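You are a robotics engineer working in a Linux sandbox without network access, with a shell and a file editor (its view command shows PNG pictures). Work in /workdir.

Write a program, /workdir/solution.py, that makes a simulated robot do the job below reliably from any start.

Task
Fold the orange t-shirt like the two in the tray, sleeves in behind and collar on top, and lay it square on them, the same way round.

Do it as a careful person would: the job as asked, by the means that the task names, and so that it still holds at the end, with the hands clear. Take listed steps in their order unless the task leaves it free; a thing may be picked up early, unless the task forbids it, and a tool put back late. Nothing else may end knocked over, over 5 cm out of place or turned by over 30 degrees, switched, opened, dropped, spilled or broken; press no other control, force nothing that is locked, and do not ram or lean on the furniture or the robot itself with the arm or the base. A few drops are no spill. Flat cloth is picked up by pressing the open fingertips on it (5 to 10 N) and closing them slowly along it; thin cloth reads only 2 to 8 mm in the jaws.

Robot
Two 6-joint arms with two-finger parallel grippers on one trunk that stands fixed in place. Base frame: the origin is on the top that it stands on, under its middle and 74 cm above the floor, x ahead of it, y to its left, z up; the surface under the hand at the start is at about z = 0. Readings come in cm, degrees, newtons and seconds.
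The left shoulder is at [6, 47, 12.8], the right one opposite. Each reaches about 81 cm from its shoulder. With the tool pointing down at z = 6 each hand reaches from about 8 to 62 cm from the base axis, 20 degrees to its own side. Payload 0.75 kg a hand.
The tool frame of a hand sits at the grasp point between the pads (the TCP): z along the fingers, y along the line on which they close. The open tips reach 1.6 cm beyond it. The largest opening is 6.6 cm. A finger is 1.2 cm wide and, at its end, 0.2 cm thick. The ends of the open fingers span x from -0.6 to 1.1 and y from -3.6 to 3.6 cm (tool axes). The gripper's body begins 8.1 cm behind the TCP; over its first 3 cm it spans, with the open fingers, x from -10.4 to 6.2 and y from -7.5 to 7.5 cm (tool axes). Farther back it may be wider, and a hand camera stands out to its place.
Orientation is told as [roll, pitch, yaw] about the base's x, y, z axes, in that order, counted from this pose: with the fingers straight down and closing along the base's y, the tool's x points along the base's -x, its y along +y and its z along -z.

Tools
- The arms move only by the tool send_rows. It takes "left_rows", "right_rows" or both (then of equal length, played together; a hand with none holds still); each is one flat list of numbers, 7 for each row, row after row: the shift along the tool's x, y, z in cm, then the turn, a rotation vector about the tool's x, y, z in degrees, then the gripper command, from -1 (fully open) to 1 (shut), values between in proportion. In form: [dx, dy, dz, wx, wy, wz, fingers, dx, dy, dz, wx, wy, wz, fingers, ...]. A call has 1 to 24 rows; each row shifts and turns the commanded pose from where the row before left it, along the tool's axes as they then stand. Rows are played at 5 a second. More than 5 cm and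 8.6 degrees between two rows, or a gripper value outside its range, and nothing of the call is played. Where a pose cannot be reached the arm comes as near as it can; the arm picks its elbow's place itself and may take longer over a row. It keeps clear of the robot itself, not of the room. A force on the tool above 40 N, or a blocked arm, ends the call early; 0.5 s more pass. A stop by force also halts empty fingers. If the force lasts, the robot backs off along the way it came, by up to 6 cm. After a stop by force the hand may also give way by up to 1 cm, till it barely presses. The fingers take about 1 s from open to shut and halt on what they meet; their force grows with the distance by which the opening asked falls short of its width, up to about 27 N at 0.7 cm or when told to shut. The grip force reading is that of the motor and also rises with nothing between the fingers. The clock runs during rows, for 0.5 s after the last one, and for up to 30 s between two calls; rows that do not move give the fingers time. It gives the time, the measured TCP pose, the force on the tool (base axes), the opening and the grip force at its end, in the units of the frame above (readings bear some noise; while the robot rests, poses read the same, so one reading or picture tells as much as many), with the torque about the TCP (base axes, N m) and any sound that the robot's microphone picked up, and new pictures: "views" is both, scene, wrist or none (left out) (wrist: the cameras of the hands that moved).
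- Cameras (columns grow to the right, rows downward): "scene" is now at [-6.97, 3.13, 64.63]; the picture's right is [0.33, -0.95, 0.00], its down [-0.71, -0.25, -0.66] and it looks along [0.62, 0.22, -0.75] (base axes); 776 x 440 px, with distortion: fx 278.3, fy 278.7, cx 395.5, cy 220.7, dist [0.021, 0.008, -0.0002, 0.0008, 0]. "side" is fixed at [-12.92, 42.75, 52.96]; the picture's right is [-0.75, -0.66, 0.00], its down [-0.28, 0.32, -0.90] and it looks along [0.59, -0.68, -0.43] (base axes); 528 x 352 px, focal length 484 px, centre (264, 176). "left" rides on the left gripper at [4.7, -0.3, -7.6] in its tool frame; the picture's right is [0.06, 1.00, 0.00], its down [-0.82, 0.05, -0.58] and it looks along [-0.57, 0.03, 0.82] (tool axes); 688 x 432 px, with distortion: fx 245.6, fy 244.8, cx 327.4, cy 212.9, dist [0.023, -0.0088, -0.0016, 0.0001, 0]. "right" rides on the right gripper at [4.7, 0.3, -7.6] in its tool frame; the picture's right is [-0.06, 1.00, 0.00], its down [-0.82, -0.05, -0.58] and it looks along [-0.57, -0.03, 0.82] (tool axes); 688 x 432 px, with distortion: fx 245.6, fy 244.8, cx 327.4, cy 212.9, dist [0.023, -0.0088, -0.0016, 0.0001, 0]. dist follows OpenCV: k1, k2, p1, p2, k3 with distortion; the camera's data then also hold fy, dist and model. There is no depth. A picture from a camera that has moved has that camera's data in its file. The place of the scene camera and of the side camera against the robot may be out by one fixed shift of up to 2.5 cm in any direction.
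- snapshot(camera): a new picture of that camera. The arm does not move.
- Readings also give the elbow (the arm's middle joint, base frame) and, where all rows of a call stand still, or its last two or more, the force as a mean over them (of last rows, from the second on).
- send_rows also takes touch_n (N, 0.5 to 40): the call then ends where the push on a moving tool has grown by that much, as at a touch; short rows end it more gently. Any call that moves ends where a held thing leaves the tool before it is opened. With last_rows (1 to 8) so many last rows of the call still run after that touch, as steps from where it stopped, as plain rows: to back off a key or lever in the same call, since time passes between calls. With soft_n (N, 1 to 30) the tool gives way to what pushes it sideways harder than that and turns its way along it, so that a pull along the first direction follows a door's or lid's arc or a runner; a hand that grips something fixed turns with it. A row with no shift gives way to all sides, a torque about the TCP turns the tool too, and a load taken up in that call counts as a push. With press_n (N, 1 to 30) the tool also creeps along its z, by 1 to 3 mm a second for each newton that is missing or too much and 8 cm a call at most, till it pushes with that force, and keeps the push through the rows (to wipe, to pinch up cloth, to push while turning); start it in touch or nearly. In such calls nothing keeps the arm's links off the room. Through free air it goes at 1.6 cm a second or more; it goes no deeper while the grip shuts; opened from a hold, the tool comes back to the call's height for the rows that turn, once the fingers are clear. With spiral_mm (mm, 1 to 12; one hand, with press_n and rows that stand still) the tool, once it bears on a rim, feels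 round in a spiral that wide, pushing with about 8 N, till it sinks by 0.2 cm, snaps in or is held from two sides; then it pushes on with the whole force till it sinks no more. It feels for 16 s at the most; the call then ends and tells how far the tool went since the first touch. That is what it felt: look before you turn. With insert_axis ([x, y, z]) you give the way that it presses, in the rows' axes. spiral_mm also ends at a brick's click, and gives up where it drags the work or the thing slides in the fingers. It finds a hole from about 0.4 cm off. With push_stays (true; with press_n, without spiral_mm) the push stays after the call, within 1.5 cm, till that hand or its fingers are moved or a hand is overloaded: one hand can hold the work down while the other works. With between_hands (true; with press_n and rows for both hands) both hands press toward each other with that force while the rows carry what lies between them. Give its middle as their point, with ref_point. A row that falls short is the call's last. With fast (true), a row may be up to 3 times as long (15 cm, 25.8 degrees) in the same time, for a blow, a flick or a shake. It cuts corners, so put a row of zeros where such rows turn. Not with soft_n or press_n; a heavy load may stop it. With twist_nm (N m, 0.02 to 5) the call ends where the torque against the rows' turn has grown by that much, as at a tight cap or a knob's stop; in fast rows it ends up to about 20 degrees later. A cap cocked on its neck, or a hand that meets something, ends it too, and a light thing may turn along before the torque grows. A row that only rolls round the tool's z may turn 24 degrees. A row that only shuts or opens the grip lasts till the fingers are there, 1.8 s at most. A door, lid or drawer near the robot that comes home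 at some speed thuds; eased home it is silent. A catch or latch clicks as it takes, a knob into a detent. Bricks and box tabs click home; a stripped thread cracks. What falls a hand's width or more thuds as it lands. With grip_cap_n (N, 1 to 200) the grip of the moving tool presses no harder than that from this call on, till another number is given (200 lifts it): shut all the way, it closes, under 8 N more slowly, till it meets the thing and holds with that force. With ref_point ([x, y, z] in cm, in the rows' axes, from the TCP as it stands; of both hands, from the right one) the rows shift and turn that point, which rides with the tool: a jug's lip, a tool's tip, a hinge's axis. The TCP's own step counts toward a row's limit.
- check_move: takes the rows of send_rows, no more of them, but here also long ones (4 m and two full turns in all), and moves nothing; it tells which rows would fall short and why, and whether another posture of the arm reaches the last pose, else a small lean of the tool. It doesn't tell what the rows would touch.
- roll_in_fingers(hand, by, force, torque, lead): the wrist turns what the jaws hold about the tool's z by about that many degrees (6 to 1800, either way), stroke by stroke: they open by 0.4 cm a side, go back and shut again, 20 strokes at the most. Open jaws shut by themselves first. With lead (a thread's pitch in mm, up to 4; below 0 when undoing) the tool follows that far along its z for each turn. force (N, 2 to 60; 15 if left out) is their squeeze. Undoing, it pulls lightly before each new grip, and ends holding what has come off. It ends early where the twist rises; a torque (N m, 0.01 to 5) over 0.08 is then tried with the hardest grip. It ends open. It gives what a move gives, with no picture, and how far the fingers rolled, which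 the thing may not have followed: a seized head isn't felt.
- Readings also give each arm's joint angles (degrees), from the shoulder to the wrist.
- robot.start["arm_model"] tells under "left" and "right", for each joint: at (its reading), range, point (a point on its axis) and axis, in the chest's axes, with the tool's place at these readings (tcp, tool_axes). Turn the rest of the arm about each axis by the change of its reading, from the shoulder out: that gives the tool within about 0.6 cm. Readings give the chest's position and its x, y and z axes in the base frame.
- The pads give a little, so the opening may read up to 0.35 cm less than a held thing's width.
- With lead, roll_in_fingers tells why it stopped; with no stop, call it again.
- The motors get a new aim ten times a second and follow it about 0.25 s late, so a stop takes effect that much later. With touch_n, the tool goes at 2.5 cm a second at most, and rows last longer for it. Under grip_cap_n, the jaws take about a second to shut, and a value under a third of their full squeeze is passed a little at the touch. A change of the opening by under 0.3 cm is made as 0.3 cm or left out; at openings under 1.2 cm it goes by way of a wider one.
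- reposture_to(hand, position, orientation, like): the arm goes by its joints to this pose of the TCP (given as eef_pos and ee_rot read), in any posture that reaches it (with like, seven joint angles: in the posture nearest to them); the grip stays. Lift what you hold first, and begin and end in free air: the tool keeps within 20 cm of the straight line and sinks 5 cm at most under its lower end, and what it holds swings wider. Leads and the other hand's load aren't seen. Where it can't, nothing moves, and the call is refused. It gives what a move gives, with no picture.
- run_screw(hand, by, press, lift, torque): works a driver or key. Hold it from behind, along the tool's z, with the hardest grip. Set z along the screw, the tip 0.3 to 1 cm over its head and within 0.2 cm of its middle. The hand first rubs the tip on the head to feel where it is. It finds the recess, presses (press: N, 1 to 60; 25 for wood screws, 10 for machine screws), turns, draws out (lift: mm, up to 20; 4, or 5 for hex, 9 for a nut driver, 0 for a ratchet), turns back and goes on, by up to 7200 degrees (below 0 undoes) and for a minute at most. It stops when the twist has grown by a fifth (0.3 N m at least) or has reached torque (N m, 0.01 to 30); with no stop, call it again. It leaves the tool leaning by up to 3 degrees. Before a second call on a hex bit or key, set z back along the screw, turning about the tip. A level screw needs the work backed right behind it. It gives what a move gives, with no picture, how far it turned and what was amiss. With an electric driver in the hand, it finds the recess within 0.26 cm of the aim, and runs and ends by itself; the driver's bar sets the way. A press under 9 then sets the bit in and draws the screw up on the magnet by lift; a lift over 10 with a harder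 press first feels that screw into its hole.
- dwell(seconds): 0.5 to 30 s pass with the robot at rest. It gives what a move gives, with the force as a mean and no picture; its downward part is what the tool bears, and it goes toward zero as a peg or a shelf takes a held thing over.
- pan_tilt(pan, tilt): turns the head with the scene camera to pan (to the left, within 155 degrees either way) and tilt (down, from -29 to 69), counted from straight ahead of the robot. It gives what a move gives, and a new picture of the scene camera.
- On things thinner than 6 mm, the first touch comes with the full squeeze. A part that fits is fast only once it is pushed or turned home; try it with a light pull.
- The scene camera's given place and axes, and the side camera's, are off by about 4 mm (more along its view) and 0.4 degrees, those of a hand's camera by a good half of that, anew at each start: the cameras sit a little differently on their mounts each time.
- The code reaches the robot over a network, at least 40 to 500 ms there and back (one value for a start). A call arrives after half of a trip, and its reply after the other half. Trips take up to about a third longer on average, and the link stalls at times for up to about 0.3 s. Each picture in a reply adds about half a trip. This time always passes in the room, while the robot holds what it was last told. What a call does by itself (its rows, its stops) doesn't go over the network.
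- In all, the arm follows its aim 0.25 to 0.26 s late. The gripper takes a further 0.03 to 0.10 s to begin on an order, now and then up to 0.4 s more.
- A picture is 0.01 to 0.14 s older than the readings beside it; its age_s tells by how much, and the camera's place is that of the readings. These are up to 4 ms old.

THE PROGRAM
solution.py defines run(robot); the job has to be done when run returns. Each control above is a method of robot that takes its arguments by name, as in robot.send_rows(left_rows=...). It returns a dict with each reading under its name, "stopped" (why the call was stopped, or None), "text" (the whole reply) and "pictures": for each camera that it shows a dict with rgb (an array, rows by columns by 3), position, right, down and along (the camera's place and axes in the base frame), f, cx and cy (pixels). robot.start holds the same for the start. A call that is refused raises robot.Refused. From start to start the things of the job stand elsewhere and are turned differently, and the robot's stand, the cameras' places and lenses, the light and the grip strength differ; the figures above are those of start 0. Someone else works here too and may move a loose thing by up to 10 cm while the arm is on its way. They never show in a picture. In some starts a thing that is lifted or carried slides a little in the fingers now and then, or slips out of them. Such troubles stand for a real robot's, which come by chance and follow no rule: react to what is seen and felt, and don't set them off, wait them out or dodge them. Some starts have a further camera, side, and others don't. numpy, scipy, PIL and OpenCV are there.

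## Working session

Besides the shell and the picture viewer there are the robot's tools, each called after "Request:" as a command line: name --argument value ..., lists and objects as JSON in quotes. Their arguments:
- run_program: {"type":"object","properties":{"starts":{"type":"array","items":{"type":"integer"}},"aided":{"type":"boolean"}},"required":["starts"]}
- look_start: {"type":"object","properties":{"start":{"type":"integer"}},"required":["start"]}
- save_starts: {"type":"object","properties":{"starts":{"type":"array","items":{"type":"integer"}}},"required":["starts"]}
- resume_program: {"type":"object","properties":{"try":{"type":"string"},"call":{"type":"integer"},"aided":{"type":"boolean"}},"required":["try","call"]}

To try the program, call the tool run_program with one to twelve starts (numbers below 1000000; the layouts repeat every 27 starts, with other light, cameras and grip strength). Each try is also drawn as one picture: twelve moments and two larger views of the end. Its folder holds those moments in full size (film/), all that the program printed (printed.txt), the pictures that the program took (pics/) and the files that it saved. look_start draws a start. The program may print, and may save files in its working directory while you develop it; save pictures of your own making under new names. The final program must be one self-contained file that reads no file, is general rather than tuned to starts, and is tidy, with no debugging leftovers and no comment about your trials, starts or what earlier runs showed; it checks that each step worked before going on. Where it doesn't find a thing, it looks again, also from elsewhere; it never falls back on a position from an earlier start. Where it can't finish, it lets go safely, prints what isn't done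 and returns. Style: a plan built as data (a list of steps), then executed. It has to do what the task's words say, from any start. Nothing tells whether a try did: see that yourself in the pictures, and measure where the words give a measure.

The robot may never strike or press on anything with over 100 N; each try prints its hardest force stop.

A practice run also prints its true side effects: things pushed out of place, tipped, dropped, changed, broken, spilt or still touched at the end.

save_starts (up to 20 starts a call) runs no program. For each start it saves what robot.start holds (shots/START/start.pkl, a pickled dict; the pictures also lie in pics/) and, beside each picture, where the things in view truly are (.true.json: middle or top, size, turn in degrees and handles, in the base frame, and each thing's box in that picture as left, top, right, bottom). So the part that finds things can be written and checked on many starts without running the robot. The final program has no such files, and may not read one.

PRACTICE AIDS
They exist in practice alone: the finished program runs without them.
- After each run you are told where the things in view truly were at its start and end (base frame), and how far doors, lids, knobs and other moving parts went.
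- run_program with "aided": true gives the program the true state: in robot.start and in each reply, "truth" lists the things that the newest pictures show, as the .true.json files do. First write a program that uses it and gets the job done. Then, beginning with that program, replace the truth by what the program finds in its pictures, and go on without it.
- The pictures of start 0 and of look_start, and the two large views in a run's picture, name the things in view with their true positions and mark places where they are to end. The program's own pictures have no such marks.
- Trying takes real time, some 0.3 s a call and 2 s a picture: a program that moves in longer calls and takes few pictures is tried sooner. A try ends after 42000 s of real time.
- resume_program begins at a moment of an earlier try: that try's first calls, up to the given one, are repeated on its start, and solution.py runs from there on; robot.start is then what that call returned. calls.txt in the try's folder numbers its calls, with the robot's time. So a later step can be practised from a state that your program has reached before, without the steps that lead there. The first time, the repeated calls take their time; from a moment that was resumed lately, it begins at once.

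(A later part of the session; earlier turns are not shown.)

```bash
cd /workdir; cat src/a_base.py src/b_view.py src/c_arms.py
```

```text
"""Fold the orange t-shirt and lay it on the folded shirts in the tray.

Lengths are in cm and angles in degrees, in the robot's base frame. A shirt's own
frame has its origin between the collar's peaks, v down toward the hem and u across.
"""
from collections import namedtuple
from itertools import combinations

import cv2
import numpy as np
from scipy import ndimage
from scipy.optimize import least_squares, minimize
from scipy.spatial.transform import Rotation


class Setback(Exception):
    """A step did not work out; the state has to be looked at anew."""


# ---------------------------------------------------------------- plane geometry

def way(angle):
    """The unit vector(s) with this heading."""
    return np.stack([np.cos(np.radians(angle)), np.sin(np.radians(angle))], -1)


def heading(vector):
    vector = np.asarray(vector)
    return np.degrees(np.arctan2(vector[..., 1], vector[..., 0]))


def wrap(angle, about=0):
    return (angle - about + 180) % 360 - 180 + about


def norm(vector):
    return np.sqrt(dot(vector, vector))


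def dot(a, b):
    return np.einsum("...i,...i", a, b)


def unit(vector):
    return vector / np.maximum(norm(vector), 1e-9)[..., None]


def at(frame, ahead, aside=0.0):
    """The point so far ahead and to the left in the frame(s) (x, y, heading)."""
    frame = np.asarray(frame, float)
    return (frame[..., :2] + np.asarray(ahead)[..., None] * way(frame[..., 2])
            + np.asarray(aside)[..., None] * way(frame[..., 2] + 90))


def placed(frame, points):
    """All of these local points, for each of the frames."""
    points = np.asarray(points, float)
    return at(np.asarray(frame, float)[..., None, :], points[:, 0], points[:, 1])


def local(frame, points):
    offset = np.asarray(points) - frame[..., :2]
    return np.stack([dot(offset, way(frame[..., 2])), dot(offset, way(frame[..., 2] + 90))], -1)


def grid(*axes):
    """Every combination of the values on these axes, one to a row."""
    return np.stack(np.meshgrid(*axes, indexing="ij"), -1).reshape(-1, len(axes)).astype(float)


def border(polygon, spacing, closed=True):
    """Points along a counter-clockwise polygon, and the outward normals there."""
    polygon = np.asarray(polygon, float)
    points, normals = [], []
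    for a, b in zip(polygon if closed else polygon[:-1], np.roll(polygon, -1, 0)):
        count = int(np.ceil(norm(b - a) / spacing))
        points += list(np.linspace(a, b, count, endpoint=False))
        normals += [way(heading(b - a) - 90)] * count
    return np.array(points), np.array(normals)


def covering(polygon, spacing):
    """Points all over a polygon that is nearly convex."""
    middle = np.mean(polygon, 0)
    return np.vstack([border(middle + share * (polygon - middle), spacing)[0] for share in (1, 0.65, 0.25)])


def box(back, front, half_width):
    return [(back, -half_width), (front, -half_width), (front, half_width), (back, half_width)]


def off_box(frames, points, half_size):
    """How far the points lie outside of a rectangle about the frame's origin."""
    beyond = np.abs(local(frames, points)) - half_size
    return norm(np.maximum(beyond, 0)) + np.minimum(beyond.max(-1), 0)


# ---------------------------------------------------------------- pictures

CELL = 0.25
MAP_ORIGIN = np.array([-25.0, -72.0])
MAP = np.stack(np.meshgrid(np.arange(400), np.arange(576), indexing="ij"), -1) * CELL + MAP_ORIGIN


def project(picture, points, error):
    """Where points show in a picture whose camera is off its given place by this error (shift, turn)."""
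    rays = np.asarray(points, float) - picture["position"] - error[:3]
    rays = rays @ Rotation.from_rotvec(error[3:], degrees=True).as_matrix()
    depth = np.maximum(rays @ np.asarray(picture["along"]), 1e-3)
    x, y = rays @ np.asarray(picture["right"]) / depth, rays @ np.asarray(picture["down"]) / depth
    k1, k2, p1, p2, k3 = picture.get("dist", np.zeros(5))
    r2 = x * x + y * y
    radial = 1 + r2 * (k1 + r2 * (k2 + r2 * k3))
    column = x * radial + 2 * p1 * x * y + p2 * (r2 + 2 * x * x)
    row = y * radial + p1 * (r2 + 2 * y * y) + 2 * p2 * x * y
    return np.stack([picture["cx"] + picture["f"] * column,
                     picture["cy"] + picture.get("fy", picture["f"]) * row], -1)


def from_above(picture, error, height):
    """The picture redrawn on the map, true to scale for what lies at this height."""
    pixels = project(picture, np.dstack([MAP, np.full(MAP.shape[:2], height)]), error).astype(np.float32)
    return cv2.remap(np.asarray(picture["rgb"], np.float32), pixels[..., 0], pixels[..., 1], cv2.INTER_LINEAR)


def sample(field, points):
    cells = np.moveaxis((np.asarray(points) - MAP_ORIGIN) / CELL, -1, 0)
    values = ndimage.map_coordinates(np.asarray(field, np.float32), cells.reshape(2, -1), order=1)
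    return values.reshape(cells.shape[1:])


def blur(field, sigma):
    return cv2.GaussianBlur(np.asarray(field, np.float32), (0, 0), sigma / CELL)


def morph(mask, operation, radius):
    size = 2 * int(round(radius / CELL)) + 1
    disc = cv2.getStructuringElement(cv2.MORPH_ELLIPSE, (size, size))
    return cv2.morphologyEx(mask.astype(np.uint8), operation, disc) > 0


def depth_in(mask):
    """How far each cell lies inside the mask; below zero outside of it."""
    inside, outside = (cv2.distanceTransform(m.astype(np.uint8), cv2.DIST_L2, 5) for m in (mask, ~mask))
    return (np.minimum(inside, 999) - np.minimum(outside, 999)) * CELL


def area(mask):
    return mask.sum() * CELL ** 2


def largest(mask, within=True):
    """The connected part of the mask that has most cells within the other mask."""
    labels, count = ndimage.label(mask)
    sizes = np.bincount(labels[mask & within], minlength=count + 1)
    return mask & (labels == sizes.argmax())


def hull(mask):
    filled = np.zeros(mask.shape, np.uint8)
    if mask.any():
        cv2.fillConvexPoly(filled, cv2.convexHull(cv2.findNonZero(mask.astype(np.uint8))), 1)
    return filled > 0


def channels(image):
    return np.moveaxis(blur(image, 0.2), -1, 0)


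def warm_mask(image):
    red, green, blue = channels(image)
    return (red > 45) & (red - blue > 0.13 * red) & (green > 0.85 * blue) & (green < 1.04 * red)


def green_mask(image):
    """What is greener than the wooden top is anywhere, in any light, and the glare that it encloses."""
    red, green, blue = channels(image)
    wood = warm_mask(image) & (norm(MAP - (20, -8)) < 25)
    limit = np.percentile(np.r_[green[wood] / red[wood], 0.9], 98)
    share = np.interp(green, (235, 250), (0.54, 0.51))
    tinted = (green > share * (red + blue)) & (green > np.maximum(1.02 * blue, 50))
    rims = morph(tinted & (green > max(limit + 0.015, 1) * red), cv2.MORPH_DILATE, 1.5)
    glare = morph(ndimage.binary_fill_holes(rims), cv2.MORPH_ERODE, 1.5) & (green > np.maximum(1.03 * blue, 200))
    return morph(morph(glare, cv2.MORPH_OPEN, 1) | (tinted & (green > (limit + 0.05) * red)), cv2.MORPH_OPEN, 0.5)


class Palette:
    """Tells orange cloth from the wooden top in the light of this room.

    Strong light pales the cloth to the colour of the wood, but for a given level of
    green it stays the redder of the two, so the wood's red is learnt level by level.
    """

    def __init__(self, image):
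        red, green, _ = channels(image)
        warm = warm_mask(image) & (norm(MAP - (15, 0)) < 55)
        vivid = np.median(green[warm] / red[warm]) - 0.2
        cloth = hull(largest(morph(warm & (green < vivid * red), cv2.MORPH_CLOSE, 2)))
        wood = warm & ~morph(cloth, cv2.MORPH_DILATE, 2.5)
        bins = (green[wood] // 4).astype(int)
        levels = np.flatnonzero(np.bincount(bins, minlength=1) > 60)
        levels = levels[levels > 22]
        self.greens = np.r_[0, levels * 4 + 2, 256]
        self.reds = np.r_[0, [np.percentile(red[wood][bins == level], 45) for level in levels], 256]
        self.bare = np.zeros(green.shape)

    def orange_mask(self, image, paled=False):
        red, green, blue = channels(image)
        wood_red = np.interp(green, self.greens, self.reds)
        excess, brightest = red - wood_red, min(np.percentile(red, 99.8) + 10, 255)
        redness = excess / np.maximum(np.minimum(0.54 * wood_red, 0.8 * (brightest - wood_red)), 6)
        tinted = warm_mask(image) & ((red > 1.25 * blue) | (excess > 7))
        orange = morph(tinted & (redness > 0.5), cv2.MORPH_OPEN, 0.3)
        sure = morph(orange & ((redness > 0.9) | (excess > 14)), cv2.MORPH_OPEN, 0.75)
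        orange = paled | orange & morph(sure, cv2.MORPH_DILATE, 1.5)
        return orange | morph(orange, cv2.MORPH_CLOSE, 5) & (red > 249)

    def shirt_mask(self, image, table):
        """The orange patch on the table; in a glare also what has less green than the bare top has shown there."""
        red, green, _ = channels(image)
        paled = morph((red > 249) & (green < self.bare - 20), cv2.MORPH_OPEN, 0.75)
        mask = largest(ndimage.binary_fill_holes(self.orange_mask(image, paled)), table)
        self.bare = np.maximum(self.bare, green * ~hull(mask))
        return mask


def refine(score, guess):
    """The frame near the guess with the highest score, and that score."""
    simplex = guess + np.vstack([np.zeros(3), np.diag([0.5, 0.5, 3.0])])
    best = minimize(lambda frame: -score(frame), guess, method="Nelder-Mead",
                    options={"initial_simplex": simplex, "xatol": 0.03, "fatol": 1e-3})
    return best.x, -best.fun


def fit_outline(field, polygon, guesses):
    """The frame in which the polygon best borders a region of high values, and how well it does."""
    points, normals = border(polygon, 0.8)

    def contrast(frames, distance=0.6):
        inner, outer = (sample(field, placed(frames, points + side * distance * normals)) for side in (-1, 1))
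        return (inner - outer).mean(-1)

    return refine(contrast, guesses[np.argmax(contrast(guesses) + contrast(guesses, 1.2))])


# ---------------------------------------------------------------- arms
# A hand's key is (x, y, z, yaw, lean, tilt, give in yaw, in lean, in tilt): where its
# fingertips are, how it should stand, and how readily each angle yields to the arm's limits.
# The jaws close across the yaw; lean points the fingers along the yaw, tilt to its left.

HANDS = ("left", "right")
BOTH = np.array([True, True])
SHOULDERS = np.array([[6, 47, 12.8], [6, -47, 12.8]])
UPPER_ARM, FOREARM, WRIST_TO_TIP, TCP_TO_TIP, WIDEST = 30.6, 30.0, 21.6, 1.6, 6.6
HAND_BALLS = np.array([[0, 0, -2.5, 2.0], [0, 0, -6.5, 2.8], [0, 5.3, -10, 2.8], [0, -5.3, -10, 2.8],
                       [-8.7, 0, -13, 3.6], [2.5, 0, -11, 4.0], [0, 0, -16, 4.2], [0, 0, -21.6, 4.5]])
FREE, LOOSE, STEADY, CLOSE, LEVEL = (90, 35, 35), (25, 35, 35), (15, 25, 20), (8, 20, 12), (8, 20, 1.5)
PARKED = np.array([[26, 39, 33, -40, 0, 0, *FREE], [26, -39, 33, 40, 0, 0, *FREE]], float)


def key(xy, z, yaw, lean=0, tilt=0, give=STEADY):
    xy = np.asarray(xy, float)
    return np.stack(np.broadcast_arrays(xy[..., 0], xy[..., 1], z, yaw, lean, tilt, *give), -1)


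def alone(hand, hand_key):
    """Keys of both hands, the other one parked."""
    keys = np.stack([hand_key, hand_key], -2)
    keys[..., 1 - hand, :] = PARKED[1 - hand]
    return keys


def at_work(keys):
    """Which hands are not parked."""
    return norm((keys - PARKED)[..., :3]) > 4


def abreast(frame, ahead, z, span, lean=10, tilt=0, give=STEADY):
    """Keys of both hands on either side of the frame's axis; tilt points the fingers ahead."""
    yaw = np.asarray(frame)[..., 2]
    return np.stack([key(at(frame, ahead, side * np.asarray(span) / 2), z, yaw - side * 90, lean, side * tilt, give)
                     for side in (1, -1)], -2)


def tool_axes(angles):
    cy, cl, ct = np.moveaxis(np.cos(np.radians(angles)), -1, 0)
    sy, sl, st = np.moveaxis(np.sin(np.radians(angles)), -1, 0)
    columns = ((-cl, sl * st, -sl * ct), (0 * cl, ct, st), (sl, cl * st, -cl * ct))
    return [np.stack([cy * a - sy * b, sy * a + cy * b, c], -1) for a, b, c in columns]


def strain(tips, angles):
    """By how much each hand oversteps each of its limits (about cm; below zero where it does not)."""
    x, y, z = tool_axes(angles)
    wrist = tips - WRIST_TO_TIP * z - SHOULDERS
    stretch, radius, bearing = norm(wrist), norm(wrist[..., :2]), heading(wrist)
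    cosine = (UPPER_ARM ** 2 + stretch ** 2 - FOREARM ** 2) / (2 * UPPER_ARM * stretch)
    rise = np.arctan2(wrist[..., 2], radius) + np.arccos(np.clip(cosine, -1, 0.97))
    elbow = UPPER_ARM * np.concatenate([np.cos(rise)[..., None] * way(bearing), np.sin(rise)[..., None]], -1)
    forearm = unit(wrist - elbow)
    bend = np.degrees(np.arccos(np.clip(dot(forearm, z), -1, 1)))
    roll = wrap(np.degrees(np.arctan2(-dot(forearm, y), -dot(forearm, x))), angles[..., 0] - bearing)
    hinge = dot(np.cross(forearm, z)[..., :2], way(bearing + 90))

    balls = tips[..., None, :] + HAND_BALLS[:, :3] @ np.stack([x, y, z], -2)
    arm = (wrist + SHOULDERS)[..., None, :] - np.array([[7.0], [14.0]]) * forearm[..., None, :]
    balls, radii = np.concatenate([balls, arm], -2), np.r_[HAND_BALLS[:, 3], 4.5, 4.5]
    post = np.interp(balls[..., 2], (12, 22, 54, 62), (7.8, 5.8, 5.8, 9))
    column = np.interp(balls[..., 2], (12, 16, 24, 32), (9.2, 8, 7.5, 3))
    left, right = balls[..., 0, :, :], balls[..., 1, :, :]
    apart = dot(left, left)[..., :, None] + dot(right, right)[..., None, :] - 2 * left @ np.swapaxes(right, -1, -2)
    meeting = (radii[:, None] + radii - np.sqrt(np.abs(apart))).max((-1, -2))
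    return np.stack([stretch - 58, 16.5 - radius, (13 - np.degrees(rise)) / 3,
                     (bend - 119) / 3, (16 - bend) / 3, -20 * (hinge + 0.2), (np.abs(roll) - 162) / 3,
                     (radii + post - norm(balls[..., :2] + (1, 0))).max(-1),
                     (radii + column - norm(balls[..., :2] - SHOULDERS[:, None, :2]))[..., :-2].max(-1),
                     (radii + np.minimum(tips[..., 2:], 6) - balls[..., 2])[..., 2:].max(-1),
                     np.stack([meeting, meeting], -1)], -1)


def postures(keys, rounds=9, guess=None):
    """The feasible angles nearest to those of the keys, their cost, and the strain that is left."""
    tips, wanted, give = keys[..., :3], keys[..., 3:6], keys[..., 6:]

    def residuals(angles):
        both = np.concatenate([(angles - wanted) / give, 4 * np.maximum(strain(tips, angles), 0)], -1)
        return both.reshape(*both.shape[:-2], -1)

    angles = np.array(wanted if guess is None else guess)
    now = residuals(angles)
    trust = np.full(now.shape[:-1], 25.0)
    for _ in range(rounds):
        slopes = np.stack([(residuals(angles + nudge) - now) * 20 for nudge in np.eye(6).reshape(6, 2, 3) / 20], -2)
        step = -np.linalg.solve(slopes @ np.swapaxes(slopes, -1, -2), slopes @ now[..., None])[..., 0]
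        length = np.minimum(norm(step), trust)
        trial = angles + (unit(step) * length[..., None]).reshape(angles.shape)
        then = residuals(trial)
        better = dot(then, then) < dot(now, now)
        angles[better], now[better] = trial[better], then[better]
        trust = np.where(better, np.minimum(1.5 * trust, 25), 0.35 * length)
    return angles, dot(now, now), strain(tips, angles).max((-1, -2))


def effort(*path, between=1):
    """How awkward each of several paths is for the arms; infinite where it cannot be followed."""
    path = np.broadcast_arrays(*path)
    shares = np.arange(between + 1) / (between + 1)
    keys = [a + (b - a) * share for a, b in zip(path, path[1:]) for share in shares] + [path[-1]]
    keys = np.stack(keys)
    angles, cost, left_over = postures(keys)
    midway = strain((keys[1:] + keys[:-1])[..., :3] / 2, (angles[1:] + angles[:-1]) / 2).max((0, -1, -2), initial=0)
    return np.where((left_over.max(0) < 0.7) & (midway < 2), cost.sum(0) / (between + 1), np.inf)


def cheapest(options, bias, cost, batch=120):
    """The least bias + cost and the option that has it, trying those of low bias first."""
    order = np.argsort(bias)
    least, best = np.inf, options[order[0]]
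    for start in range(0, min(len(order), 8 * batch), batch):
        some = order[start:start + batch]
        if bias[some[0]] > least or (np.isfinite(least) and start >= 2 * batch):
            break
        total = bias[some] + cost(options[some])
        if total.min() < least:
            least, best = total.min(), options[some[total.argmin()]]
    return least, best


class Arms:
    """Moves both hands along keys and keeps track of what they were last told."""

    def __init__(self, robot):
        self.robot = robot
        self.reading = robot.start
        self.opening = self.read("gripper_width")
        self.keys = PARKED.copy()
        self.angles, self.trim = self.keys[:, 3:6].copy(), np.zeros((2, 3))
        self.adopt_reading(BOTH)

    def read(self, name):
        return np.array([self.reading[f"{hand}_{name}"] for hand in HANDS], float)

    def rotations(self):
        return Rotation.from_euler("xyz", self.read("ee_rot"), degrees=True).as_matrix() * (-1, 1, -1)

    def tips(self):
        return self.read("eef_pos") + TCP_TO_TIP * self.rotations()[..., 2]

    def holding(self):
        return (self.opening == 0) & (self.read("gripper_width") > 0.11)

    def adopt_reading(self, hands):
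        """Takes these hands to have been told to go where they are."""
        yaw, tilt, lean = Rotation.from_matrix(self.rotations() * (-1, 1, -1)).as_euler("ZXY", degrees=True).T
        self.angles[hands] = np.stack([wrap(yaw, self.angles[:, 0]), -lean, tilt], -1)[hands]
        self.keys[hands] = np.hstack([self.tips(), self.angles, [STEADY, STEADY]])[hands]
        self.trim[hands] = 0

    def park(self, view):
        self.move(PARKED, view=view)
        self.adopt_reading(norm(self.tips() - PARKED[:, :3]) > 1.3)

    def back_off(self):
        """Shifts the hands away from the camera's post without turning them, if an arm has come up against it."""
        lines = np.linspace(SHOULDERS, self.keys[:, :3], 30).reshape(-1, 3)[:, :2]
        nearest = lines[norm(lines).argmin()]
        if norm(nearest) < 18 and "robot's body" in self.reading["text"]:
            step = np.outer(at_work(self.keys), np.r_[unit(nearest), 0.2, np.zeros(6)])
            self.move(*(self.keys + 1.4 * count * step for count in range(1, 6)))

    def lag(self):
        """What has to be added to the keys for the soft arms to arrive at them."""
        return np.clip(self.trim + self.keys[:, :3] - self.tips(), -2.5, 2.5)

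    def move(self, *path, opening=None, trim=0.0, pace=4.6, pause=0, view=False):
        """Follows the keys, at so many cm a row, with the jaws set to the opening."""
        if opening is not None:
            self.opening = np.broadcast_to(opening, 2).astype(float)
        trim = np.broadcast_to(trim, (2, 3))
        poses = [np.hstack([self.keys[:, :3] + self.trim, self.angles])]
        for goal in path or [self.keys]:
            poses += self.leg(poses[-1], goal, trim, pace)
            self.keys, self.trim, self.angles = goal.copy(), trim.copy(), poses[-1][:, 3:]
        places, rotations = self.tool_poses(np.array(poses + poses[-1:] * pause))
        shifts = np.einsum("nhij,nhi->nhj", rotations[:-1], np.diff(places, axis=0))
        grips = np.broadcast_to(1 - 2 * self.opening / WIDEST, shifts.shape[:2]).clip(-1, 1)
        try:
            self.play(np.dstack([shifts, self.turns(rotations), grips]), view)
        except (Setback, self.robot.Refused):
            self.adopt_reading(BOTH)
            raise

    def play(self, rows, view):
        """Sends the rows of both hands; one that falls short ends its call, which will do only close to the goal."""
        parts = np.array_split(rows, -(-len(rows) // 24))
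        for part in parts:
            orders = {f"{hand}_rows": part[:, i].ravel().tolist() for i, hand in enumerate(HANDS)}
            if view and part is parts[-1]:
                orders["views"] = "scene"
            self.reading = self.robot.send_rows(**orders)
            if self.reading["stopped"]:
                raise Setback(self.reading["stopped"])
            if "hand out of reach" in self.reading["text"]:
                if part is not parts[-1] or norm(self.tips() - self.keys[:, :3]).max() > 3.5:
                    raise Setback("a hand fell short of its place")
                self.adopt_reading(BOTH)

    def leg(self, pose, goal, trim, pace):
        """Poses from this one to the goal, each within one row's limits of the one before."""
        change = goal - self.keys
        if not change[:, 3:].any() and norm(change[:, :3]).max() < 1.5:
            fine = np.array([pose, np.hstack([goal[:, :3] + trim, pose[:, 3:]])])
        else:
            ends, costs, _ = postures(np.array([goal, goal]), 16, guess=[pose[:, 3:], goal[:, 3:6]])
            end = ends[np.argmin(costs + (0, 3))]
            count = int(max(norm(change[:, :3]).max() / 3, np.abs(end - pose[:, 3:]).max() / 8)) + 2
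            keys = np.linspace(self.keys, goal, count)
            keys[..., 3:6] = np.linspace(pose[:, 3:], end, count)
            angles = postures(keys, rounds=14)[0]
            angles[0] = pose[:, 3:]
            angles[1:-1] = (angles[:-2] + 2 * angles[1:-1] + angles[2:]) / 4
            fine = np.dstack([keys[..., :3] + np.linspace(self.trim, trim, count), angles])
        fine = ndimage.zoom(fine, (6 - 5 / len(fine), 1, 1), order=1, mode="nearest")
        places, rotations = self.tool_poses(fine)
        rows = np.maximum(norm(np.diff(places, axis=0)) / pace, norm(self.turns(rotations)) / 8.2).max(-1)
        done = np.r_[0, np.cumsum(rows + 1e-6)]
        marks = np.linspace(0, done[-1], int(np.ceil(done[-1])) + 1)[1:]
        values = [np.interp(marks, done, value) for value in fine.reshape(len(fine), -1).T]
        return list(np.transpose(values).reshape(-1, 2, 6))

    @staticmethod
    def tool_poses(poses):
        rotations = np.stack(tool_axes(poses[..., 3:]), -1)
        return poses[..., :3] - TCP_TO_TIP * rotations[..., 2], rotations

    @staticmethod
    def turns(rotations):
        steps = np.swapaxes(rotations[:-1], -1, -2) @ rotations[1:]
        return Rotation.from_matrix(steps.reshape(-1, 3, 3)).as_rotvec(degrees=True).reshape(-1, 2, 3)
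```

```bash
cd /workdir; cat src/d_scene.py src/e_cloth.py
```

```text
# ---------------------------------------------------------------- camera, table and tray
# The frames of the pile and of the tray lie in their middles and head from the collar's end to the fold's.

PILE_LENGTH, PILE_WIDTH, PILE_TOP = 22.9, 18.9, 4.6
PILE_OUTLINE = [(-11.4, 5.4), (-10.3, 2), (-10.3, -2), (-11.4, -5.4), (-9.3, -9.3), (0, -9.3), (11.3, -8.4),
                (11.3, 8.4), (0, 9.3), (-9.3, 9.3)]
FOOT_OUTLINE = [(-2.7, 41.4), (1.7, 37.0), (10.2, 37.0), (16.5, 43.3), (16.5, 52)]
TRAY_HALF = np.array([15, 11.75])
TRAY_OUTLINE = box(-TRAY_HALF[0], *TRAY_HALF)


def find_camera_error(picture):
    """How far the head camera is off its given place, from where it sees the arms' feet."""
    light = from_above(picture, np.zeros(6), 0).max(-1)
    dark = blur(np.clip(2 - 2.8 * light / np.median(light[norm(MAP - (20, 0)) < 35]), 0, 1), 0.2)
    points, normals = border(FOOT_OUTLINE, 0.5, closed=False)
    shifts = grid(*[np.arange(-6, 6, 0.15)] * 2)
    places, pixels = [], []
    for mirror in ((1, 1), (1, -1)):
        inner, outer = (sample(dark, shifts[:, None] + (points + side * normals) * mirror) for side in (-0.4, 0.4))
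        contrast = (inner - outer).mean(-1)
        if contrast.max() < 0.35:
            return None
        places.append(np.r_[points.mean(0) * mirror, 0])
        pixels.append(project(picture, places[-1] + np.r_[shifts[contrast.argmax()], 0], np.zeros(6)))
    return least_squares(lambda error: np.r_[(project(picture, places, error) - pixels).ravel() / 0.4,
                                             error[:3] / 1.5, error[3:] / 0.3], np.zeros(6)).x


def find_pile(picture, error, known=None):
    """The green shirt's frame; its outline and the seams of its collar tell which way round it lies."""
    image = from_above(picture, error, PILE_TOP - 0.5)
    green = ndimage.binary_fill_holes(largest(green_mask(image)))
    if area(green) < 0.75 * PILE_LENGTH * PILE_WIDTH:
        return None
    field, nudges = blur(green, 0.3), (-0.5, 0, 0.5)
    frame = fit_outline(field, PILE_OUTLINE, np.r_[MAP[green].mean(0), 0] + grid(nudges, nudges, range(0, 360, 3)))[0]
    shade = np.log(image[..., 0] + 10)
    seams = np.maximum(blur(shade, 0.9) - blur(shade, 0.3), 0)
    ends = frame + grid([0], [0], (0, 180))
    collars = sample(seams, placed(ends, grid(np.arange(-8.5, -3, 0.5), np.arange(-5, 5.1, 0.5)))).mean(-1)
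    frame = ends[np.argmax(collars if known is None else way(ends[:, 2]) @ way(known[2]))]
    frame[2] = wrap(frame[2])
    frame, quality = fit_outline(field, PILE_OUTLINE, frame + grid(nudges, nudges, (-3, 0, 3)))
    return frame if quality > 0.55 else None


def find_tray(picture, error, guess, slack):
    """The tray's frame, within the slack (cm) of the guess: a grey rectangle on the wood."""
    red, _, blue = channels(from_above(picture, error, 1.2))
    grey = np.clip(1.3 - (red - blue) / (0.18 * red + 1), 0, 1) * np.clip((235 - blue) / 60, 0, 1)
    steps = np.arange(-slack, slack + 0.1, 0.8)
    frame, quality = fit_outline(blur(grey, 0.25), TRAY_OUTLINE, guess + grid(steps, steps, 4 * steps))
    return frame if quality > 0.25 else None


def find_table(picture, error, tray):
    """The table's top: the rectangle about the robot at whose edges the wood's colour ends."""
    red, _, blue = channels(from_above(picture, error, 0))
    wooden = blur((red - blue) / (red + 20), 0.4)
    seen = morph((red > 90) & (off_tray(tray, MAP) > 1), cv2.MORPH_ERODE, 0.5)
    wooden = np.clip(wooden / np.median(wooden[seen & (norm(MAP) < 30)]), 0, 1)
    turns, distances, along = np.arange(90), np.arange(10, 85, 0.5), np.arange(-50, 51, 2)
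    frames = grid([0], [0], range(360))[:, None, None]
    points = at(frames, distances[:, None], along)
    values, valid = sample(wooden, points), sample(seen, points) > 0.9
    valid = valid[:, :-4] & valid[:, 4:]
    steps = ((values[:, :-4] - values[:, 4:]) * valid).sum(-1) / (valid.sum(-1) + 10)
    turn = turns[(steps.max(-1) ** 2).reshape(4, 90).sum(0).argmax()]
    top = np.ones(seen.shape, bool)
    for direction in range(turn, 360, 90):
        if steps[direction].max() > 0.12:
            top &= MAP @ way(direction) < distances[2:][steps[direction].argmax()]
    return top


def off_tray(frames, points):
    return off_box(frames, points, TRAY_HALF)


def off_robot(points):
    """How far points on the table are from the camera's post and the arms' feet."""
    x, aside = points[..., 0], np.abs(np.abs(points[..., 1]) - SHOULDERS[0, 1]) - 10
    feet = np.maximum.reduce([x - 16.5, aside, (np.abs(x - 6) - 4.2 + aside) / np.sqrt(2)])
    heels = np.maximum(x, aside + 4.4)
    return np.minimum.reduce([norm(points) - 5.5, feet, heels])


# ---------------------------------------------------------------- the shirt

SHIRT_LENGTH, HEM_WIDTH = 43.0, 32.0
SUN_V, SUN_RADIUS, WAVES_V = 13.4, 2.5, 18.1
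FOLD_V = 22.6
BULGE = 0.5


def yoke(across):
    """How far the shirt's upper edge lies below the collar's peaks, so far from its middle."""
    return np.interp(np.abs(across), (0, 2.5, 5.4, 14.8), (1.2, 1, 0, 4))


def find_print(image, mask):
    """The shirt's frame according to the sun and waves on its chest, or None if they don't show whole."""
    red, green, blue = channels(image)
    pale = (2 * green + blue) / (3 * red + 1)
    ring = way(np.arange(0, 360, 20))

    def rim(middles, width):
        inner, outer = (sample(pale, middles[:, None] + (SUN_RADIUS + side * width) * ring) for side in (-1, 1))
        return inner - outer

    middles = MAP[(depth_in(hull(mask)) > 0) & (depth_in((green > 0.86 * red) & (green < 1.15 * red)) > 1.3)]
    roundness = np.percentile(rim(middles, 1.1), 15, axis=-1)
    if roundness.max(initial=0) < 0.13:
        return None
    middles = middles[norm(middles - middles[roundness.argmax()]) < 1.5]
    frames = np.r_[middles[rim(middles, 0.5).mean(-1).argmax()], 0] + grid([0], [0], range(0, 360, 4))
    spots = placed(frames, grid(np.arange(-1, 1.1, 0.25) + WAVES_V - SUN_V, np.arange(-3.5, 3.6, 0.5)))
    ripple = pale - blur(pale, 0.4)
    strength = sample(blur(np.abs(ripple), 0.4), spots) / roundness.max()
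    best = np.sqrt(strength).mean(-1).argmax()
    if np.percentile(strength[best], 20) < 0.03:
        return None
    along_x, along_y = (sample(slope, spots[best]) for slope in np.gradient(ripple))
    down = wrap(np.angle(np.sum((along_x + 1j * along_y) ** 2), deg=True), 2 * frames[best, 2]) / 2
    return np.r_[frames[best, :2] - SUN_V * way(down), down]


def near(points, others, radius=7):
    return norm(points[:, None] - np.reshape(others, (-1, 2))).min(-1, initial=np.inf) < radius


class Cloth:
    """The orange shirt as it is seen from above."""

    def __init__(self, image, mask):
        self.frame = find_print(image, mask)
        if self.frame is not None:
            mask = mask | (off_box(np.r_[at(self.frame, 15.5), self.frame[2]], MAP, 4.5) < 0.5)
        self.mask = largest(blur(ndimage.binary_fill_holes(mask), 0.35) > 0.5)
        self.cells = MAP[self.mask]
        self.middle = self.cells.mean(0)
        self.area = area(self.mask)
        self.edge = self.trace()

    def trace(self):
        """The outline, counter-clockwise, as a point every half centimetre."""
        loops = cv2.findContours(self.mask.astype(np.uint8), cv2.RETR_EXTERNAL, cv2.CHAIN_APPROX_NONE)[0]
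        loop = max(loops, key=len)[:, 0, ::-1] * CELL + MAP_ORIGIN
        loop = ndimage.gaussian_filter1d(loop, 1.5, axis=0, mode="wrap")
        run = np.r_[0, np.cumsum(norm(np.diff(loop, axis=0)))]
        return np.stack([np.interp(np.arange(0, run[-1], 0.5), run, values) for values in loop.T], -1)

    def corners(self):
        """Where along the outline it has corners, and the angles inside them."""
        before, after = (np.roll(self.edge, shift, 0) - self.edge for shift in (8, -8))
        angles = (heading(before) - heading(after)) % 360
        places = np.flatnonzero((angles == ndimage.minimum_filter1d(angles, 11, mode="wrap")) & (angles < 140))
        return places, angles[places]

    def inside(self, point, radius=3.8):
        """The middle of the cloth that lies within this radius of a point of its edge."""
        return self.cells[norm(self.cells - point) < radius].mean(0)

    def corner_pairs(self, held):
        """Pairs of corners to hang the shirt from, each with a penalty.

        Sharp corners far apart along one side serve best, and better than those that were last held.
        """
        places, angles = self.corners()
        points = self.edge[places]
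        stale = near(points, held)
        for pair in map(list, combinations(range(len(points)), 2)):
            gap = points[pair[1]] - points[pair[0]]
            share = np.mean(local(np.r_[points[pair[0]], heading(gap)], self.cells)[:, 1] > 0)
            penalty = (angles[pair].sum() / 20 + (0, 3, 30)[stale[pair].sum()] + 12 * min(share, 1 - share)
                       + max(28 - norm(gap * (0.8, 1)), 0))
            yield penalty, points[pair]

    def hem(self, held):
        """The two ends of the hem, a straight edge between two parallel sides; None if it doesn't lie open."""
        places = self.corners()[0]
        best, least = None, 5.5
        for first, last in grid(places, places).astype(int):
            stretch = np.roll(self.edge, -first, 0)[:(last - first) % len(self.edge) + 1]
            ends = stretch[[0, -1]]
            width, inward = norm(ends[1] - ends[0]), np.r_[ends.mean(0), heading(ends[1] - ends[0]) + 90]
            if not 23 < width < 35 or (self.frame is not None and local(self.frame, inward[:2])[0] < 31):
                continue
            bow = np.abs(local(inward, stretch)[:, 0] + 0.7).mean()
            starts = grid((4, 8, 12, 15), [0])
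            widths = np.r_[width, self.extent(inward, starts, 90) + self.extent(inward, starts, -90)]
            fault = (bow / 1.1) ** 2 + np.mean(((widths + 1 - HEM_WIDTH) / 2.8) ** 2)
            if self.frame is not None:
                fault /= 1.5
            elif self.area < 1200:
                fault += (1, 3, 7)[near(ends, held).sum()]
            if fault < least:
                best, least = ends, fault
        return best

    def extent(self, frame, starts, direction, convex=False):
        """How far the cloth goes on from each of these local points in a local direction."""
        steps = np.arange(0, 45, CELL)
        rays = placed(frame, starts)[:, None] + steps[:, None] * way(frame[2] + direction)
        return steps[(sample(hull(self.mask) if convex else self.mask, rays) < 0.5).argmax(-1)]

    def outermost(self, frame, starts, direction):
        """Like extent, but on past any gap, such as a hand in front of the cloth."""
        steps = np.arange(22, 0, -CELL / 2)
        rays = placed(frame, starts)[:, None] + steps[:, None] * way(frame[2] + direction)
        return ((sample(self.mask, rays) > 0.5) * (steps + CELL * 0.75)).max(-1)

    def flat(self, tolerance):
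        """The shirt's frame if it lies front up with its outline true within the tolerance, else None."""
        if self.frame is None:
            return None
        frame, levels = self.frame, np.arange(24, 35)
        for _ in range(3):
            left, right = (self.extent(frame, grid(levels, [0]), side) for side in (90, -90))
            slope, offset = np.polyfit(levels - SUN_V, (left - right) / 2, 1)
            frame = self.turned(frame[2] - self.frame[2] + np.degrees(np.clip(slope, -0.3, 0.3)))
        sleeves = [self.extent(frame, grid([9, 12, 15], [0]), side).max() for side in (90, -90)]
        length = 20 + self.extent(frame, grid([20], [-11, 11]), 0).min()
        flaws = (HEM_WIDTH - 0.5 - (left + right).min(), (left + right).max() - HEM_WIDTH - 2, abs(offset) / 2,
                 (SHIRT_LENGTH - 1.5 - length) / 2, (19.5 - min(sleeves)) / 2.5, self.yoke_flaw(frame) / 2)
        return frame if max(flaws) < tolerance else None

    def halved(self):
        """The shirt's frame and length if it lies front up with its lower half behind, else None."""
        if self.frame is None:
            return None
        body = self.cells[np.abs(local(self.frame, self.cells)[:, 1]) < 12]
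        turns = np.arange(-25, 25.1, 0.5)
        frame = self.turned(turns[np.ptp(body @ way(self.frame[2] + turns).T, axis=0).argmin()])
        top, length = np.percentile(local(frame, body)[:, 0], (0, 100))
        sides = [self.extent(frame, grid([8, 13, 18], [0]), side, convex=True).min() for side in (90, -90)]
        square = abs(length - FOLD_V - 0.7) < 1.7 and abs(top) < 3 and min(sides) > 11.5
        neck, misshape = self.neck(np.r_[at(frame, 11), frame[2]])
        return (frame, length) if square and self.yoke_flaw(frame) < 2 and abs(neck) < 1.8 and misshape < 0.7 else None

    def neck(self, frame):
        """How far to the left of the frame's axis the collar lies, and by how much its outline is out of shape."""
        across, shifts = np.arange(-7, 7.1, 0.5), np.arange(-4, 4.1, CELL)
        tops = np.array([self.extent(frame, grid([0], across + shift), 180) + yoke(across) for shift in shifts])
        misshape = (tops - 0.7 * np.outer(tops @ across / (across @ across), across)).std(-1)
        return shifts[misshape.argmin()], misshape.min()

    def margins(self, pile):
        """How far the cloth passes the pile's left and right side, its fold and its collar, all along each."""
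        stations = np.arange(-7, 7.1)
        sides = [self.outermost(pile, grid(stations + 1, [0]), side) - PILE_WIDTH / 2 - BULGE for side in (90, -90)]
        fold, top = (self.outermost(pile, grid([0], -stations), end) - PILE_LENGTH / 2 for end in (0, 180))
        return np.array(sides + [fold - BULGE, top + yoke(stations) - CELL])

    def untidiness(self, pile):
        """The worst way in which the folded shirt differs from the pile under it, as a share of what is allowed."""
        margins, (neck, misshape) = self.margins(pile), self.neck(pile)
        halves = np.stack([np.median(margins[:, :8], -1), np.median(margins[:, 7:], -1)], -1)
        edges, skews = halves.max(-1), np.diff(halves)
        sticking_out = margins - halves.mean(-1, keepdims=True) - skews * np.linspace(-1, 1, margins.shape[-1])
        faults = (np.abs(halves).max() / 2.5, np.abs(edges[::2] + edges[1::2]).max() / 2.5, np.abs(skews).max() / 2.2,
                  sticking_out.max() / 1.8, -sticking_out.min() / 2.5, abs(neck) / 2.2, misshape / 0.7)
        return max(faults)

    def yoke_flaw(self, frame):
        """By how much the collar and the shoulders fall short of their outline."""
        across = np.arange(-10, 10.1)
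        return (10 - self.extent(frame, grid([10], across), 180) - yoke(across).clip(0.5)).max() - 1

    def turned(self, angle):
        """The print's frame, turned about the print."""
        frame = np.r_[at(self.frame, SUN_V), self.frame[2] + angle]
        return np.r_[at(frame, -SUN_V), frame[2]]


def find_cloth(picture, error, palette, table):
    """The shirt on the table; a heap hides some of the top behind it, which is not taken for cloth."""
    image = from_above(picture, error, 0.7)
    mask = palette.shirt_mask(image, table)
    if area(mask) < 400:
        mask &= ndimage.binary_fill_holes(palette.orange_mask(from_above(picture, error, 3)))
    return Cloth(image, mask) if area(mask & table) > 80 else None


def find_packet(picture, error, palette, tray, loft=1.0):
    """The shirt where it lies on the pile, thickest at its fold; all that looks warm in front of the tray is of it."""
    camera = np.asarray(picture["position"])
    image = from_above(picture, error, PILE_TOP + loft * (1 + 0.07 * local(tray, MAP)[..., 0].clip(-11, 11)))
    behind = camera[:2] + (MAP - camera[:2]) * camera[2] / (camera[2] - PILE_TOP - loft)
    in_front = off_tray(tray, behind) < -1
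    mask = palette.orange_mask(image) | morph(warm_mask(image) & ~green_mask(image) & in_front, cv2.MORPH_OPEN, 0.5)
    mask = largest(ndimage.binary_fill_holes(mask & (off_tray(tray, MAP) < 4)), in_front)
    return Cloth(image, mask) if area(mask) > 80 else None
```

```bash
cd /workdir; cat src/f_paths.py
```

```text
# ---------------------------------------------------------------- paths of the hands
# Each function gives the keys of one movement, for one frame or for many at once. A pair's frame
# lies between the two hands, and its side is 1 or -1 as the cloth is to lie ahead of them or behind.

HEM_SPAN, SIDE_SPAN = 27.5, 15.0
SIDE_U, SHOULDER_GRIP_V, FOLD_GRIP_INSET = 9.3, 6.0, 2.4
HANDS_V = (SHOULDER_GRIP_V - FOLD_GRIP_INSET) / 2


def raised(keys, height):
    """These keys so much higher, except for a hand that is parked."""
    keys = keys.copy()
    keys[..., 2] += height * at_work(keys)
    return keys


def outward(hand, points):
    return heading(points - SHOULDERS[hand, :2])


def pair_frame(left, right):
    return np.r_[(left + right) / 2, wrap(heading(left - right) - 90)]


def crosswise(frame, ahead, collar):
    """The frame of a pair of hands that stand along a shirt; collar is 1 with the left hand at that end, else -1."""
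    return np.concatenate([at(frame, ahead), wrap(frame[..., 2:3] + 90 * collar)], -1)


def trailing(hand, frame):
    """One hand hangs the shirt up and lays it along the frame's axis."""
    stops = ((at(frame, -22), 53, 45), (at(frame, -24), 46, 35), (at(frame, 23), 1.5, 0))
    return [alone(hand, key(point, z, outward(hand, point), lean, give=FREE)) for point, z, lean in stops]


def spreading(frame, side, length, span):
    """Both hands hang the shirt up by two corners and draw it out over this length."""
    start = length - np.where(side > 0, 10, 4)
    return [abreast(frame, side * ahead, z, span, 10, side * tilt, give) for ahead, z, tilt, give in
            ((start, 50, 0, LOOSE), (length, 41, 0, LOOSE), (4, 4, 10, STEADY), (0, 1.2, 20, STEADY))]


def halving(frame, side, span):
    """Both hands hang the shirt up by the line of its fold and lay it down, the collar to that side."""
    return [abreast(frame, side * ahead, z, span, 10, side * tilt) for ahead, z, tilt in
            ((24, 26, 0), (22, 21, 0), (0, 1.8, 35))]


def side_pinch(frame, side, span):
    """Both hands stand on the line along which one side of the halved shirt is to be folded."""
    return abreast(frame, -side * SIDE_U, 0, span, 22, 0, LEVEL)


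def zigzag(frame, side, collar, span, outward_by=0, turn=0):
    """Both hands lay the far side on the pile, turn back over it and end with the held side tucked under.

    The far side can be laid farther outward, and turned about the middle of its fold. The hand
    at the fold's end has the stiffer cloth, so it is carried a little higher and farther back.
    """
    keys, fold_hand = [], int(collar > 0)
    for ahead, z, tilt, share in ((-5.6, 31, 0, 1), (11.9, 17, 0, 1), (2.6, 9.6, 18, 0.45), (-6.5, 3, 35, 0)):
        fold = at(frame, side * (PILE_WIDTH / 2 + share * outward_by))
        fold = np.concatenate([fold, frame[..., 2:] + share * turn], -1)
        keys.append(abreast(fold, side * (ahead - PILE_WIDTH / 2), PILE_TOP + z, span, 22, side * tilt, CLOSE))
        keys[-1][..., fold_hand, :2] -= side * 1.5 * (1 - share) * way(frame[..., 2])
        keys[-1][..., fold_hand, 2] += share
    return keys


def patting(frame, ahead, span, z):
    """Both hands press one side of the folded shirt down and rise again."""
    return [abreast(frame, ahead, PILE_TOP + height, span, 41 - 1.1 * span, 0, CLOSE) for height in (8, z, 8)]


def tray_route(start, goal, delay, bow):
    """Frames of the tray on a way that bulges by the bow; with a delay above 1 it turns late, below 1 early."""
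    turn = wrap(goal[2] - start[2])
    return [np.concatenate([start[:2] + share * (goal - start)[:2] + np.sqrt(4 * share * (1 - share)) * bow,
                            start[2] + turn * share ** np.asarray(delay)[..., None]], -1)
            for share in np.linspace(0, 1, 11)]


def trailed(route, rim):
    """Where the tray really goes: it swings in behind the hand at this rim, as far as the soft grip lets it."""
    frames, grip = route[:1], (way(rim) * TRAY_HALF).T
    for frame in route[1:]:
        hand, tail = at(frame, *grip), at(frames[-1], *(-8 * way(rim).T))
        angle = frame[:, 2] + wrap(heading(hand - tail) - rim - frame[:, 2]).clip(-12, 12)
        frames.append(np.c_[at(np.c_[hand, angle], *-grip), angle])
    return frames


def hauling(hand, route, rim, flip):
    """One hand leads the tray by the middle of the rim that faces this way."""
    reach, yaw = np.where(rim % 180 == 0, *TRAY_HALF) - 0.15, route[0][..., 2] + rim + 90 * flip
    yaw = wrap(yaw, outward(hand, route[0][..., :2])) - route[0][..., 2]
    return [alone(hand, key(frame[..., :2] + reach[..., None] * way(frame[..., 2] + rim), 0.3,
                            frame[..., 2] + yaw, 0, 10 * flip, (2, 8, 5))) for frame in route]


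# ---------------------------------------------------------------- choosing places

FLAT_SPOTS = covering([(-2, -15), (22, -15), (30, -22), (40, -14), (40, 14), (30, 22), (22, 15), (-2, 15)], 6)
HALVED_SPOTS = covering([(-2, -15), (11, -23), (22, -14), (22, 14), (11, 23), (-2, 15)], 5)
TRAILED_SPOTS = covering(box(-26, 26, 9), 6)
TRAY_RIM = border(TRAY_OUTLINE, 3)[0]
WORK_SPOT = np.array([30.0, 0.0])


def crowding(room, frames, spots, mirror=(1, 1), margin=2.0):
    """A penalty for each frame in which these spots come too near the edge of the free room."""
    points = spots * np.stack(np.broadcast_arrays(*mirror), -1)[..., None, :]
    free = sample(room, at(frames[..., None, :3], points[..., 0], points[..., 1]))
    return (np.maximum(margin - free, 0) ** 2).sum(-1)


def scraping(trays):
    """A penalty for each of these frames of the tray in which it comes near the robot."""
    return 10 * np.maximum(2 - off_robot(placed(trays, TRAY_RIM)).min(-1), 0) ** 3


def best_of(candidates, what):
    """The cheapest of several (cost, choice) pairs."""
    cost, choice = min(candidates, key=lambda candidate: candidate[0])
    if not np.isfinite(cost):
        raise Setback(f"the arms have no way to {what}")
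    return choice


def reach_pair(points):
    """The frame in which the two hands best reach these two points on the table."""
    frames = np.array([pair_frame(*points), pair_frame(*points[::-1])])
    span = norm(points[0] - points[1])
    return cheapest(frames, (frames[:, 2] / 45) ** 2, lambda some: effort(abreast(some, 0, 0, span, 10, 0, LEVEL)))


def place_trail(room, hand):
    options = grid(range(14, 48, 4), range(-28, 29, 4), range(-180, 180, 15))
    bias = (crowding(room, options, TRAILED_SPOTS) + (norm(options[:, :2] - WORK_SPOT) / 8) ** 2
            + 8 * way(options[:, 2])[:, 0] ** 2)
    return cheapest(options, bias, lambda some: effort(*trailing(hand, some)))


def place_spread(room, sides, span):
    options = grid(range(6, 60, 2), range(-28, 29, 4), range(-75, 76, 15), sides, (42, 46, 50))
    options = options[norm(at(options, 20 * options[:, 3]) - WORK_SPOT) < 22]
    options = options[off_robot(placed(options, box(-3, 3, span / 2))).min(-1) > 4.5]
    side, length = options[:, 3:].T
    swept = grid((0.6, 0.8, 1), range(-15, 16, 5))
    hanging = at(options[:, None], (side * length)[:, None] * swept[:, 0], swept[:, 1])
    bias = (crowding(room, options, FLAT_SPOTS, (side, max(span / 34, 1)), 1.0) + 2.5 * (50 - length)
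            + 4 * crowding(room, options, grid((-3, 2), (-span / 2, span / 2)), (side, 1), 3.5)
            + 2 * (np.maximum(3 - off_robot(hanging), 0) ** 2).sum(-1)
            + (at(options, 20 * side)[:, 1] / 7) ** 2 + (options[:, 2] / 35) ** 2 + 60 * (side < 0))

    def cost(some):
        regrip = effort(abreast(some, -some[:, 3], 0, span, 10, 0, LEVEL))
        retreat = abreast(some, -3 * some[:, 3], 8, span, 10, 20 * some[:, 3])
        return effort(*spreading(some, some[:, 3], some[:, 4], span), retreat) + regrip.clip(0, 40)

    return cheapest(options, bias, cost)


def place_halved(room, side, collar, span):
    options = grid(range(10, 50, 3), range(-32, 33, 3), range(-90, 91, 15))
    shirts = np.c_[at(options, side * FOLD_V), options[:, 2] + 90 + 90 * side]
    options = np.c_[options, crosswise(shirts, SHOULDER_GRIP_V + SIDE_SPAN / 2, collar)]
    options = options[np.abs(options[:, 5]) < 70]
    bias = (crowding(room, options, HALVED_SPOTS, (side, 1), 3.0) + (norm(options[:, 3:5] - WORK_SPOT) / 8) ** 2
            + (options[:, 2] / 60) ** 2 + (options[:, 5] / 40) ** 2)

    def cost(some):
        later = [effort(side_pinch(some[:, 3:], either, SIDE_SPAN)) for either in (1, -1)]
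        path = halving(some, side, span) + [abreast(some, -3 * side, 8, span, 10, 35 * side)]
        return effort(*path) + np.minimum(*later) + np.maximum(*later).clip(0, 30) / 3

    return cheapest(options, bias, cost)


def laying_effort(piles, collar, sides):
    """How awkward it is to lay the shirt on piles that lie like these, from the better side and the worse."""
    efforts = [effort(*zigzag(crosswise(piles, HANDS_V, collar), side, collar, SIDE_SPAN)) for side in sides]
    return np.min(efforts, 0) + np.max(efforts, 0).clip(0, 30) / 3


def place_tray(room, tray, collar, sides=(1, -1)):
    options = grid(range(22, 40, 3), range(-26, 27, 4), np.arange(-60, 61, 10) - 90 * collar)
    bias = (5 * crowding(room, options, TRAY_RIM) + (norm(options[:, :2] - tray[:2]) / 5) ** 2
            + (wrap(options[:, 2] - tray[2]) / 22) ** 2 + np.maximum(20 - np.abs(options[:, 1]), 0))
    return cheapest(options, bias, lambda some: laying_effort(some, collar, sides), batch=40)


def choose_haul(room, hand, tray, pile, goal, whim):
    """The cost, route and keys of this hand's best way to slide the tray; the whim varies the choice."""
    def route(some):
        return tray_route(tray, goal, some[..., 2], some[..., 3:])

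    def cost(some):
        return effort(*hauling(hand, route(some)[::2], *some.T[:2]), between=0)

    options = grid((0, 90, 180, 270), (1, -1), (0.5, 1, 2.5), (-3, 0, 3), (-3, 0, 3))
    pushed = np.maximum(-way(tray[2] + options[:, 0]) @ (goal - tray)[:2], 0)
    gap = off_box(pile, placed(tray, way(options[:, 0]) * TRAY_HALF), (PILE_LENGTH / 2, PILE_WIDTH / 2))
    really = trailed(route(options), options[:, 0])
    bias = (sum(crowding(room, frames, TRAY_RIM, margin=1.0) + scraping(frames) for frames in route(options) + really)
            + (wrap(really[-1][:, 2] - goal[2]) / 4) ** 2
            + np.abs(np.log(options[:, 2])) + norm(options[:, 3:]) + pushed / 10 + 6 * (options[:, 0] == 180)
            + 12 * (3.5 - gap).clip(0, 2) ** 2 + whim(len(options)) + np.repeat(whim(8), len(options) // 8))
    least, option = cheapest(options, bias, cost)
    return least, (route(option), hauling(hand, route(option), *option[:2]))
```

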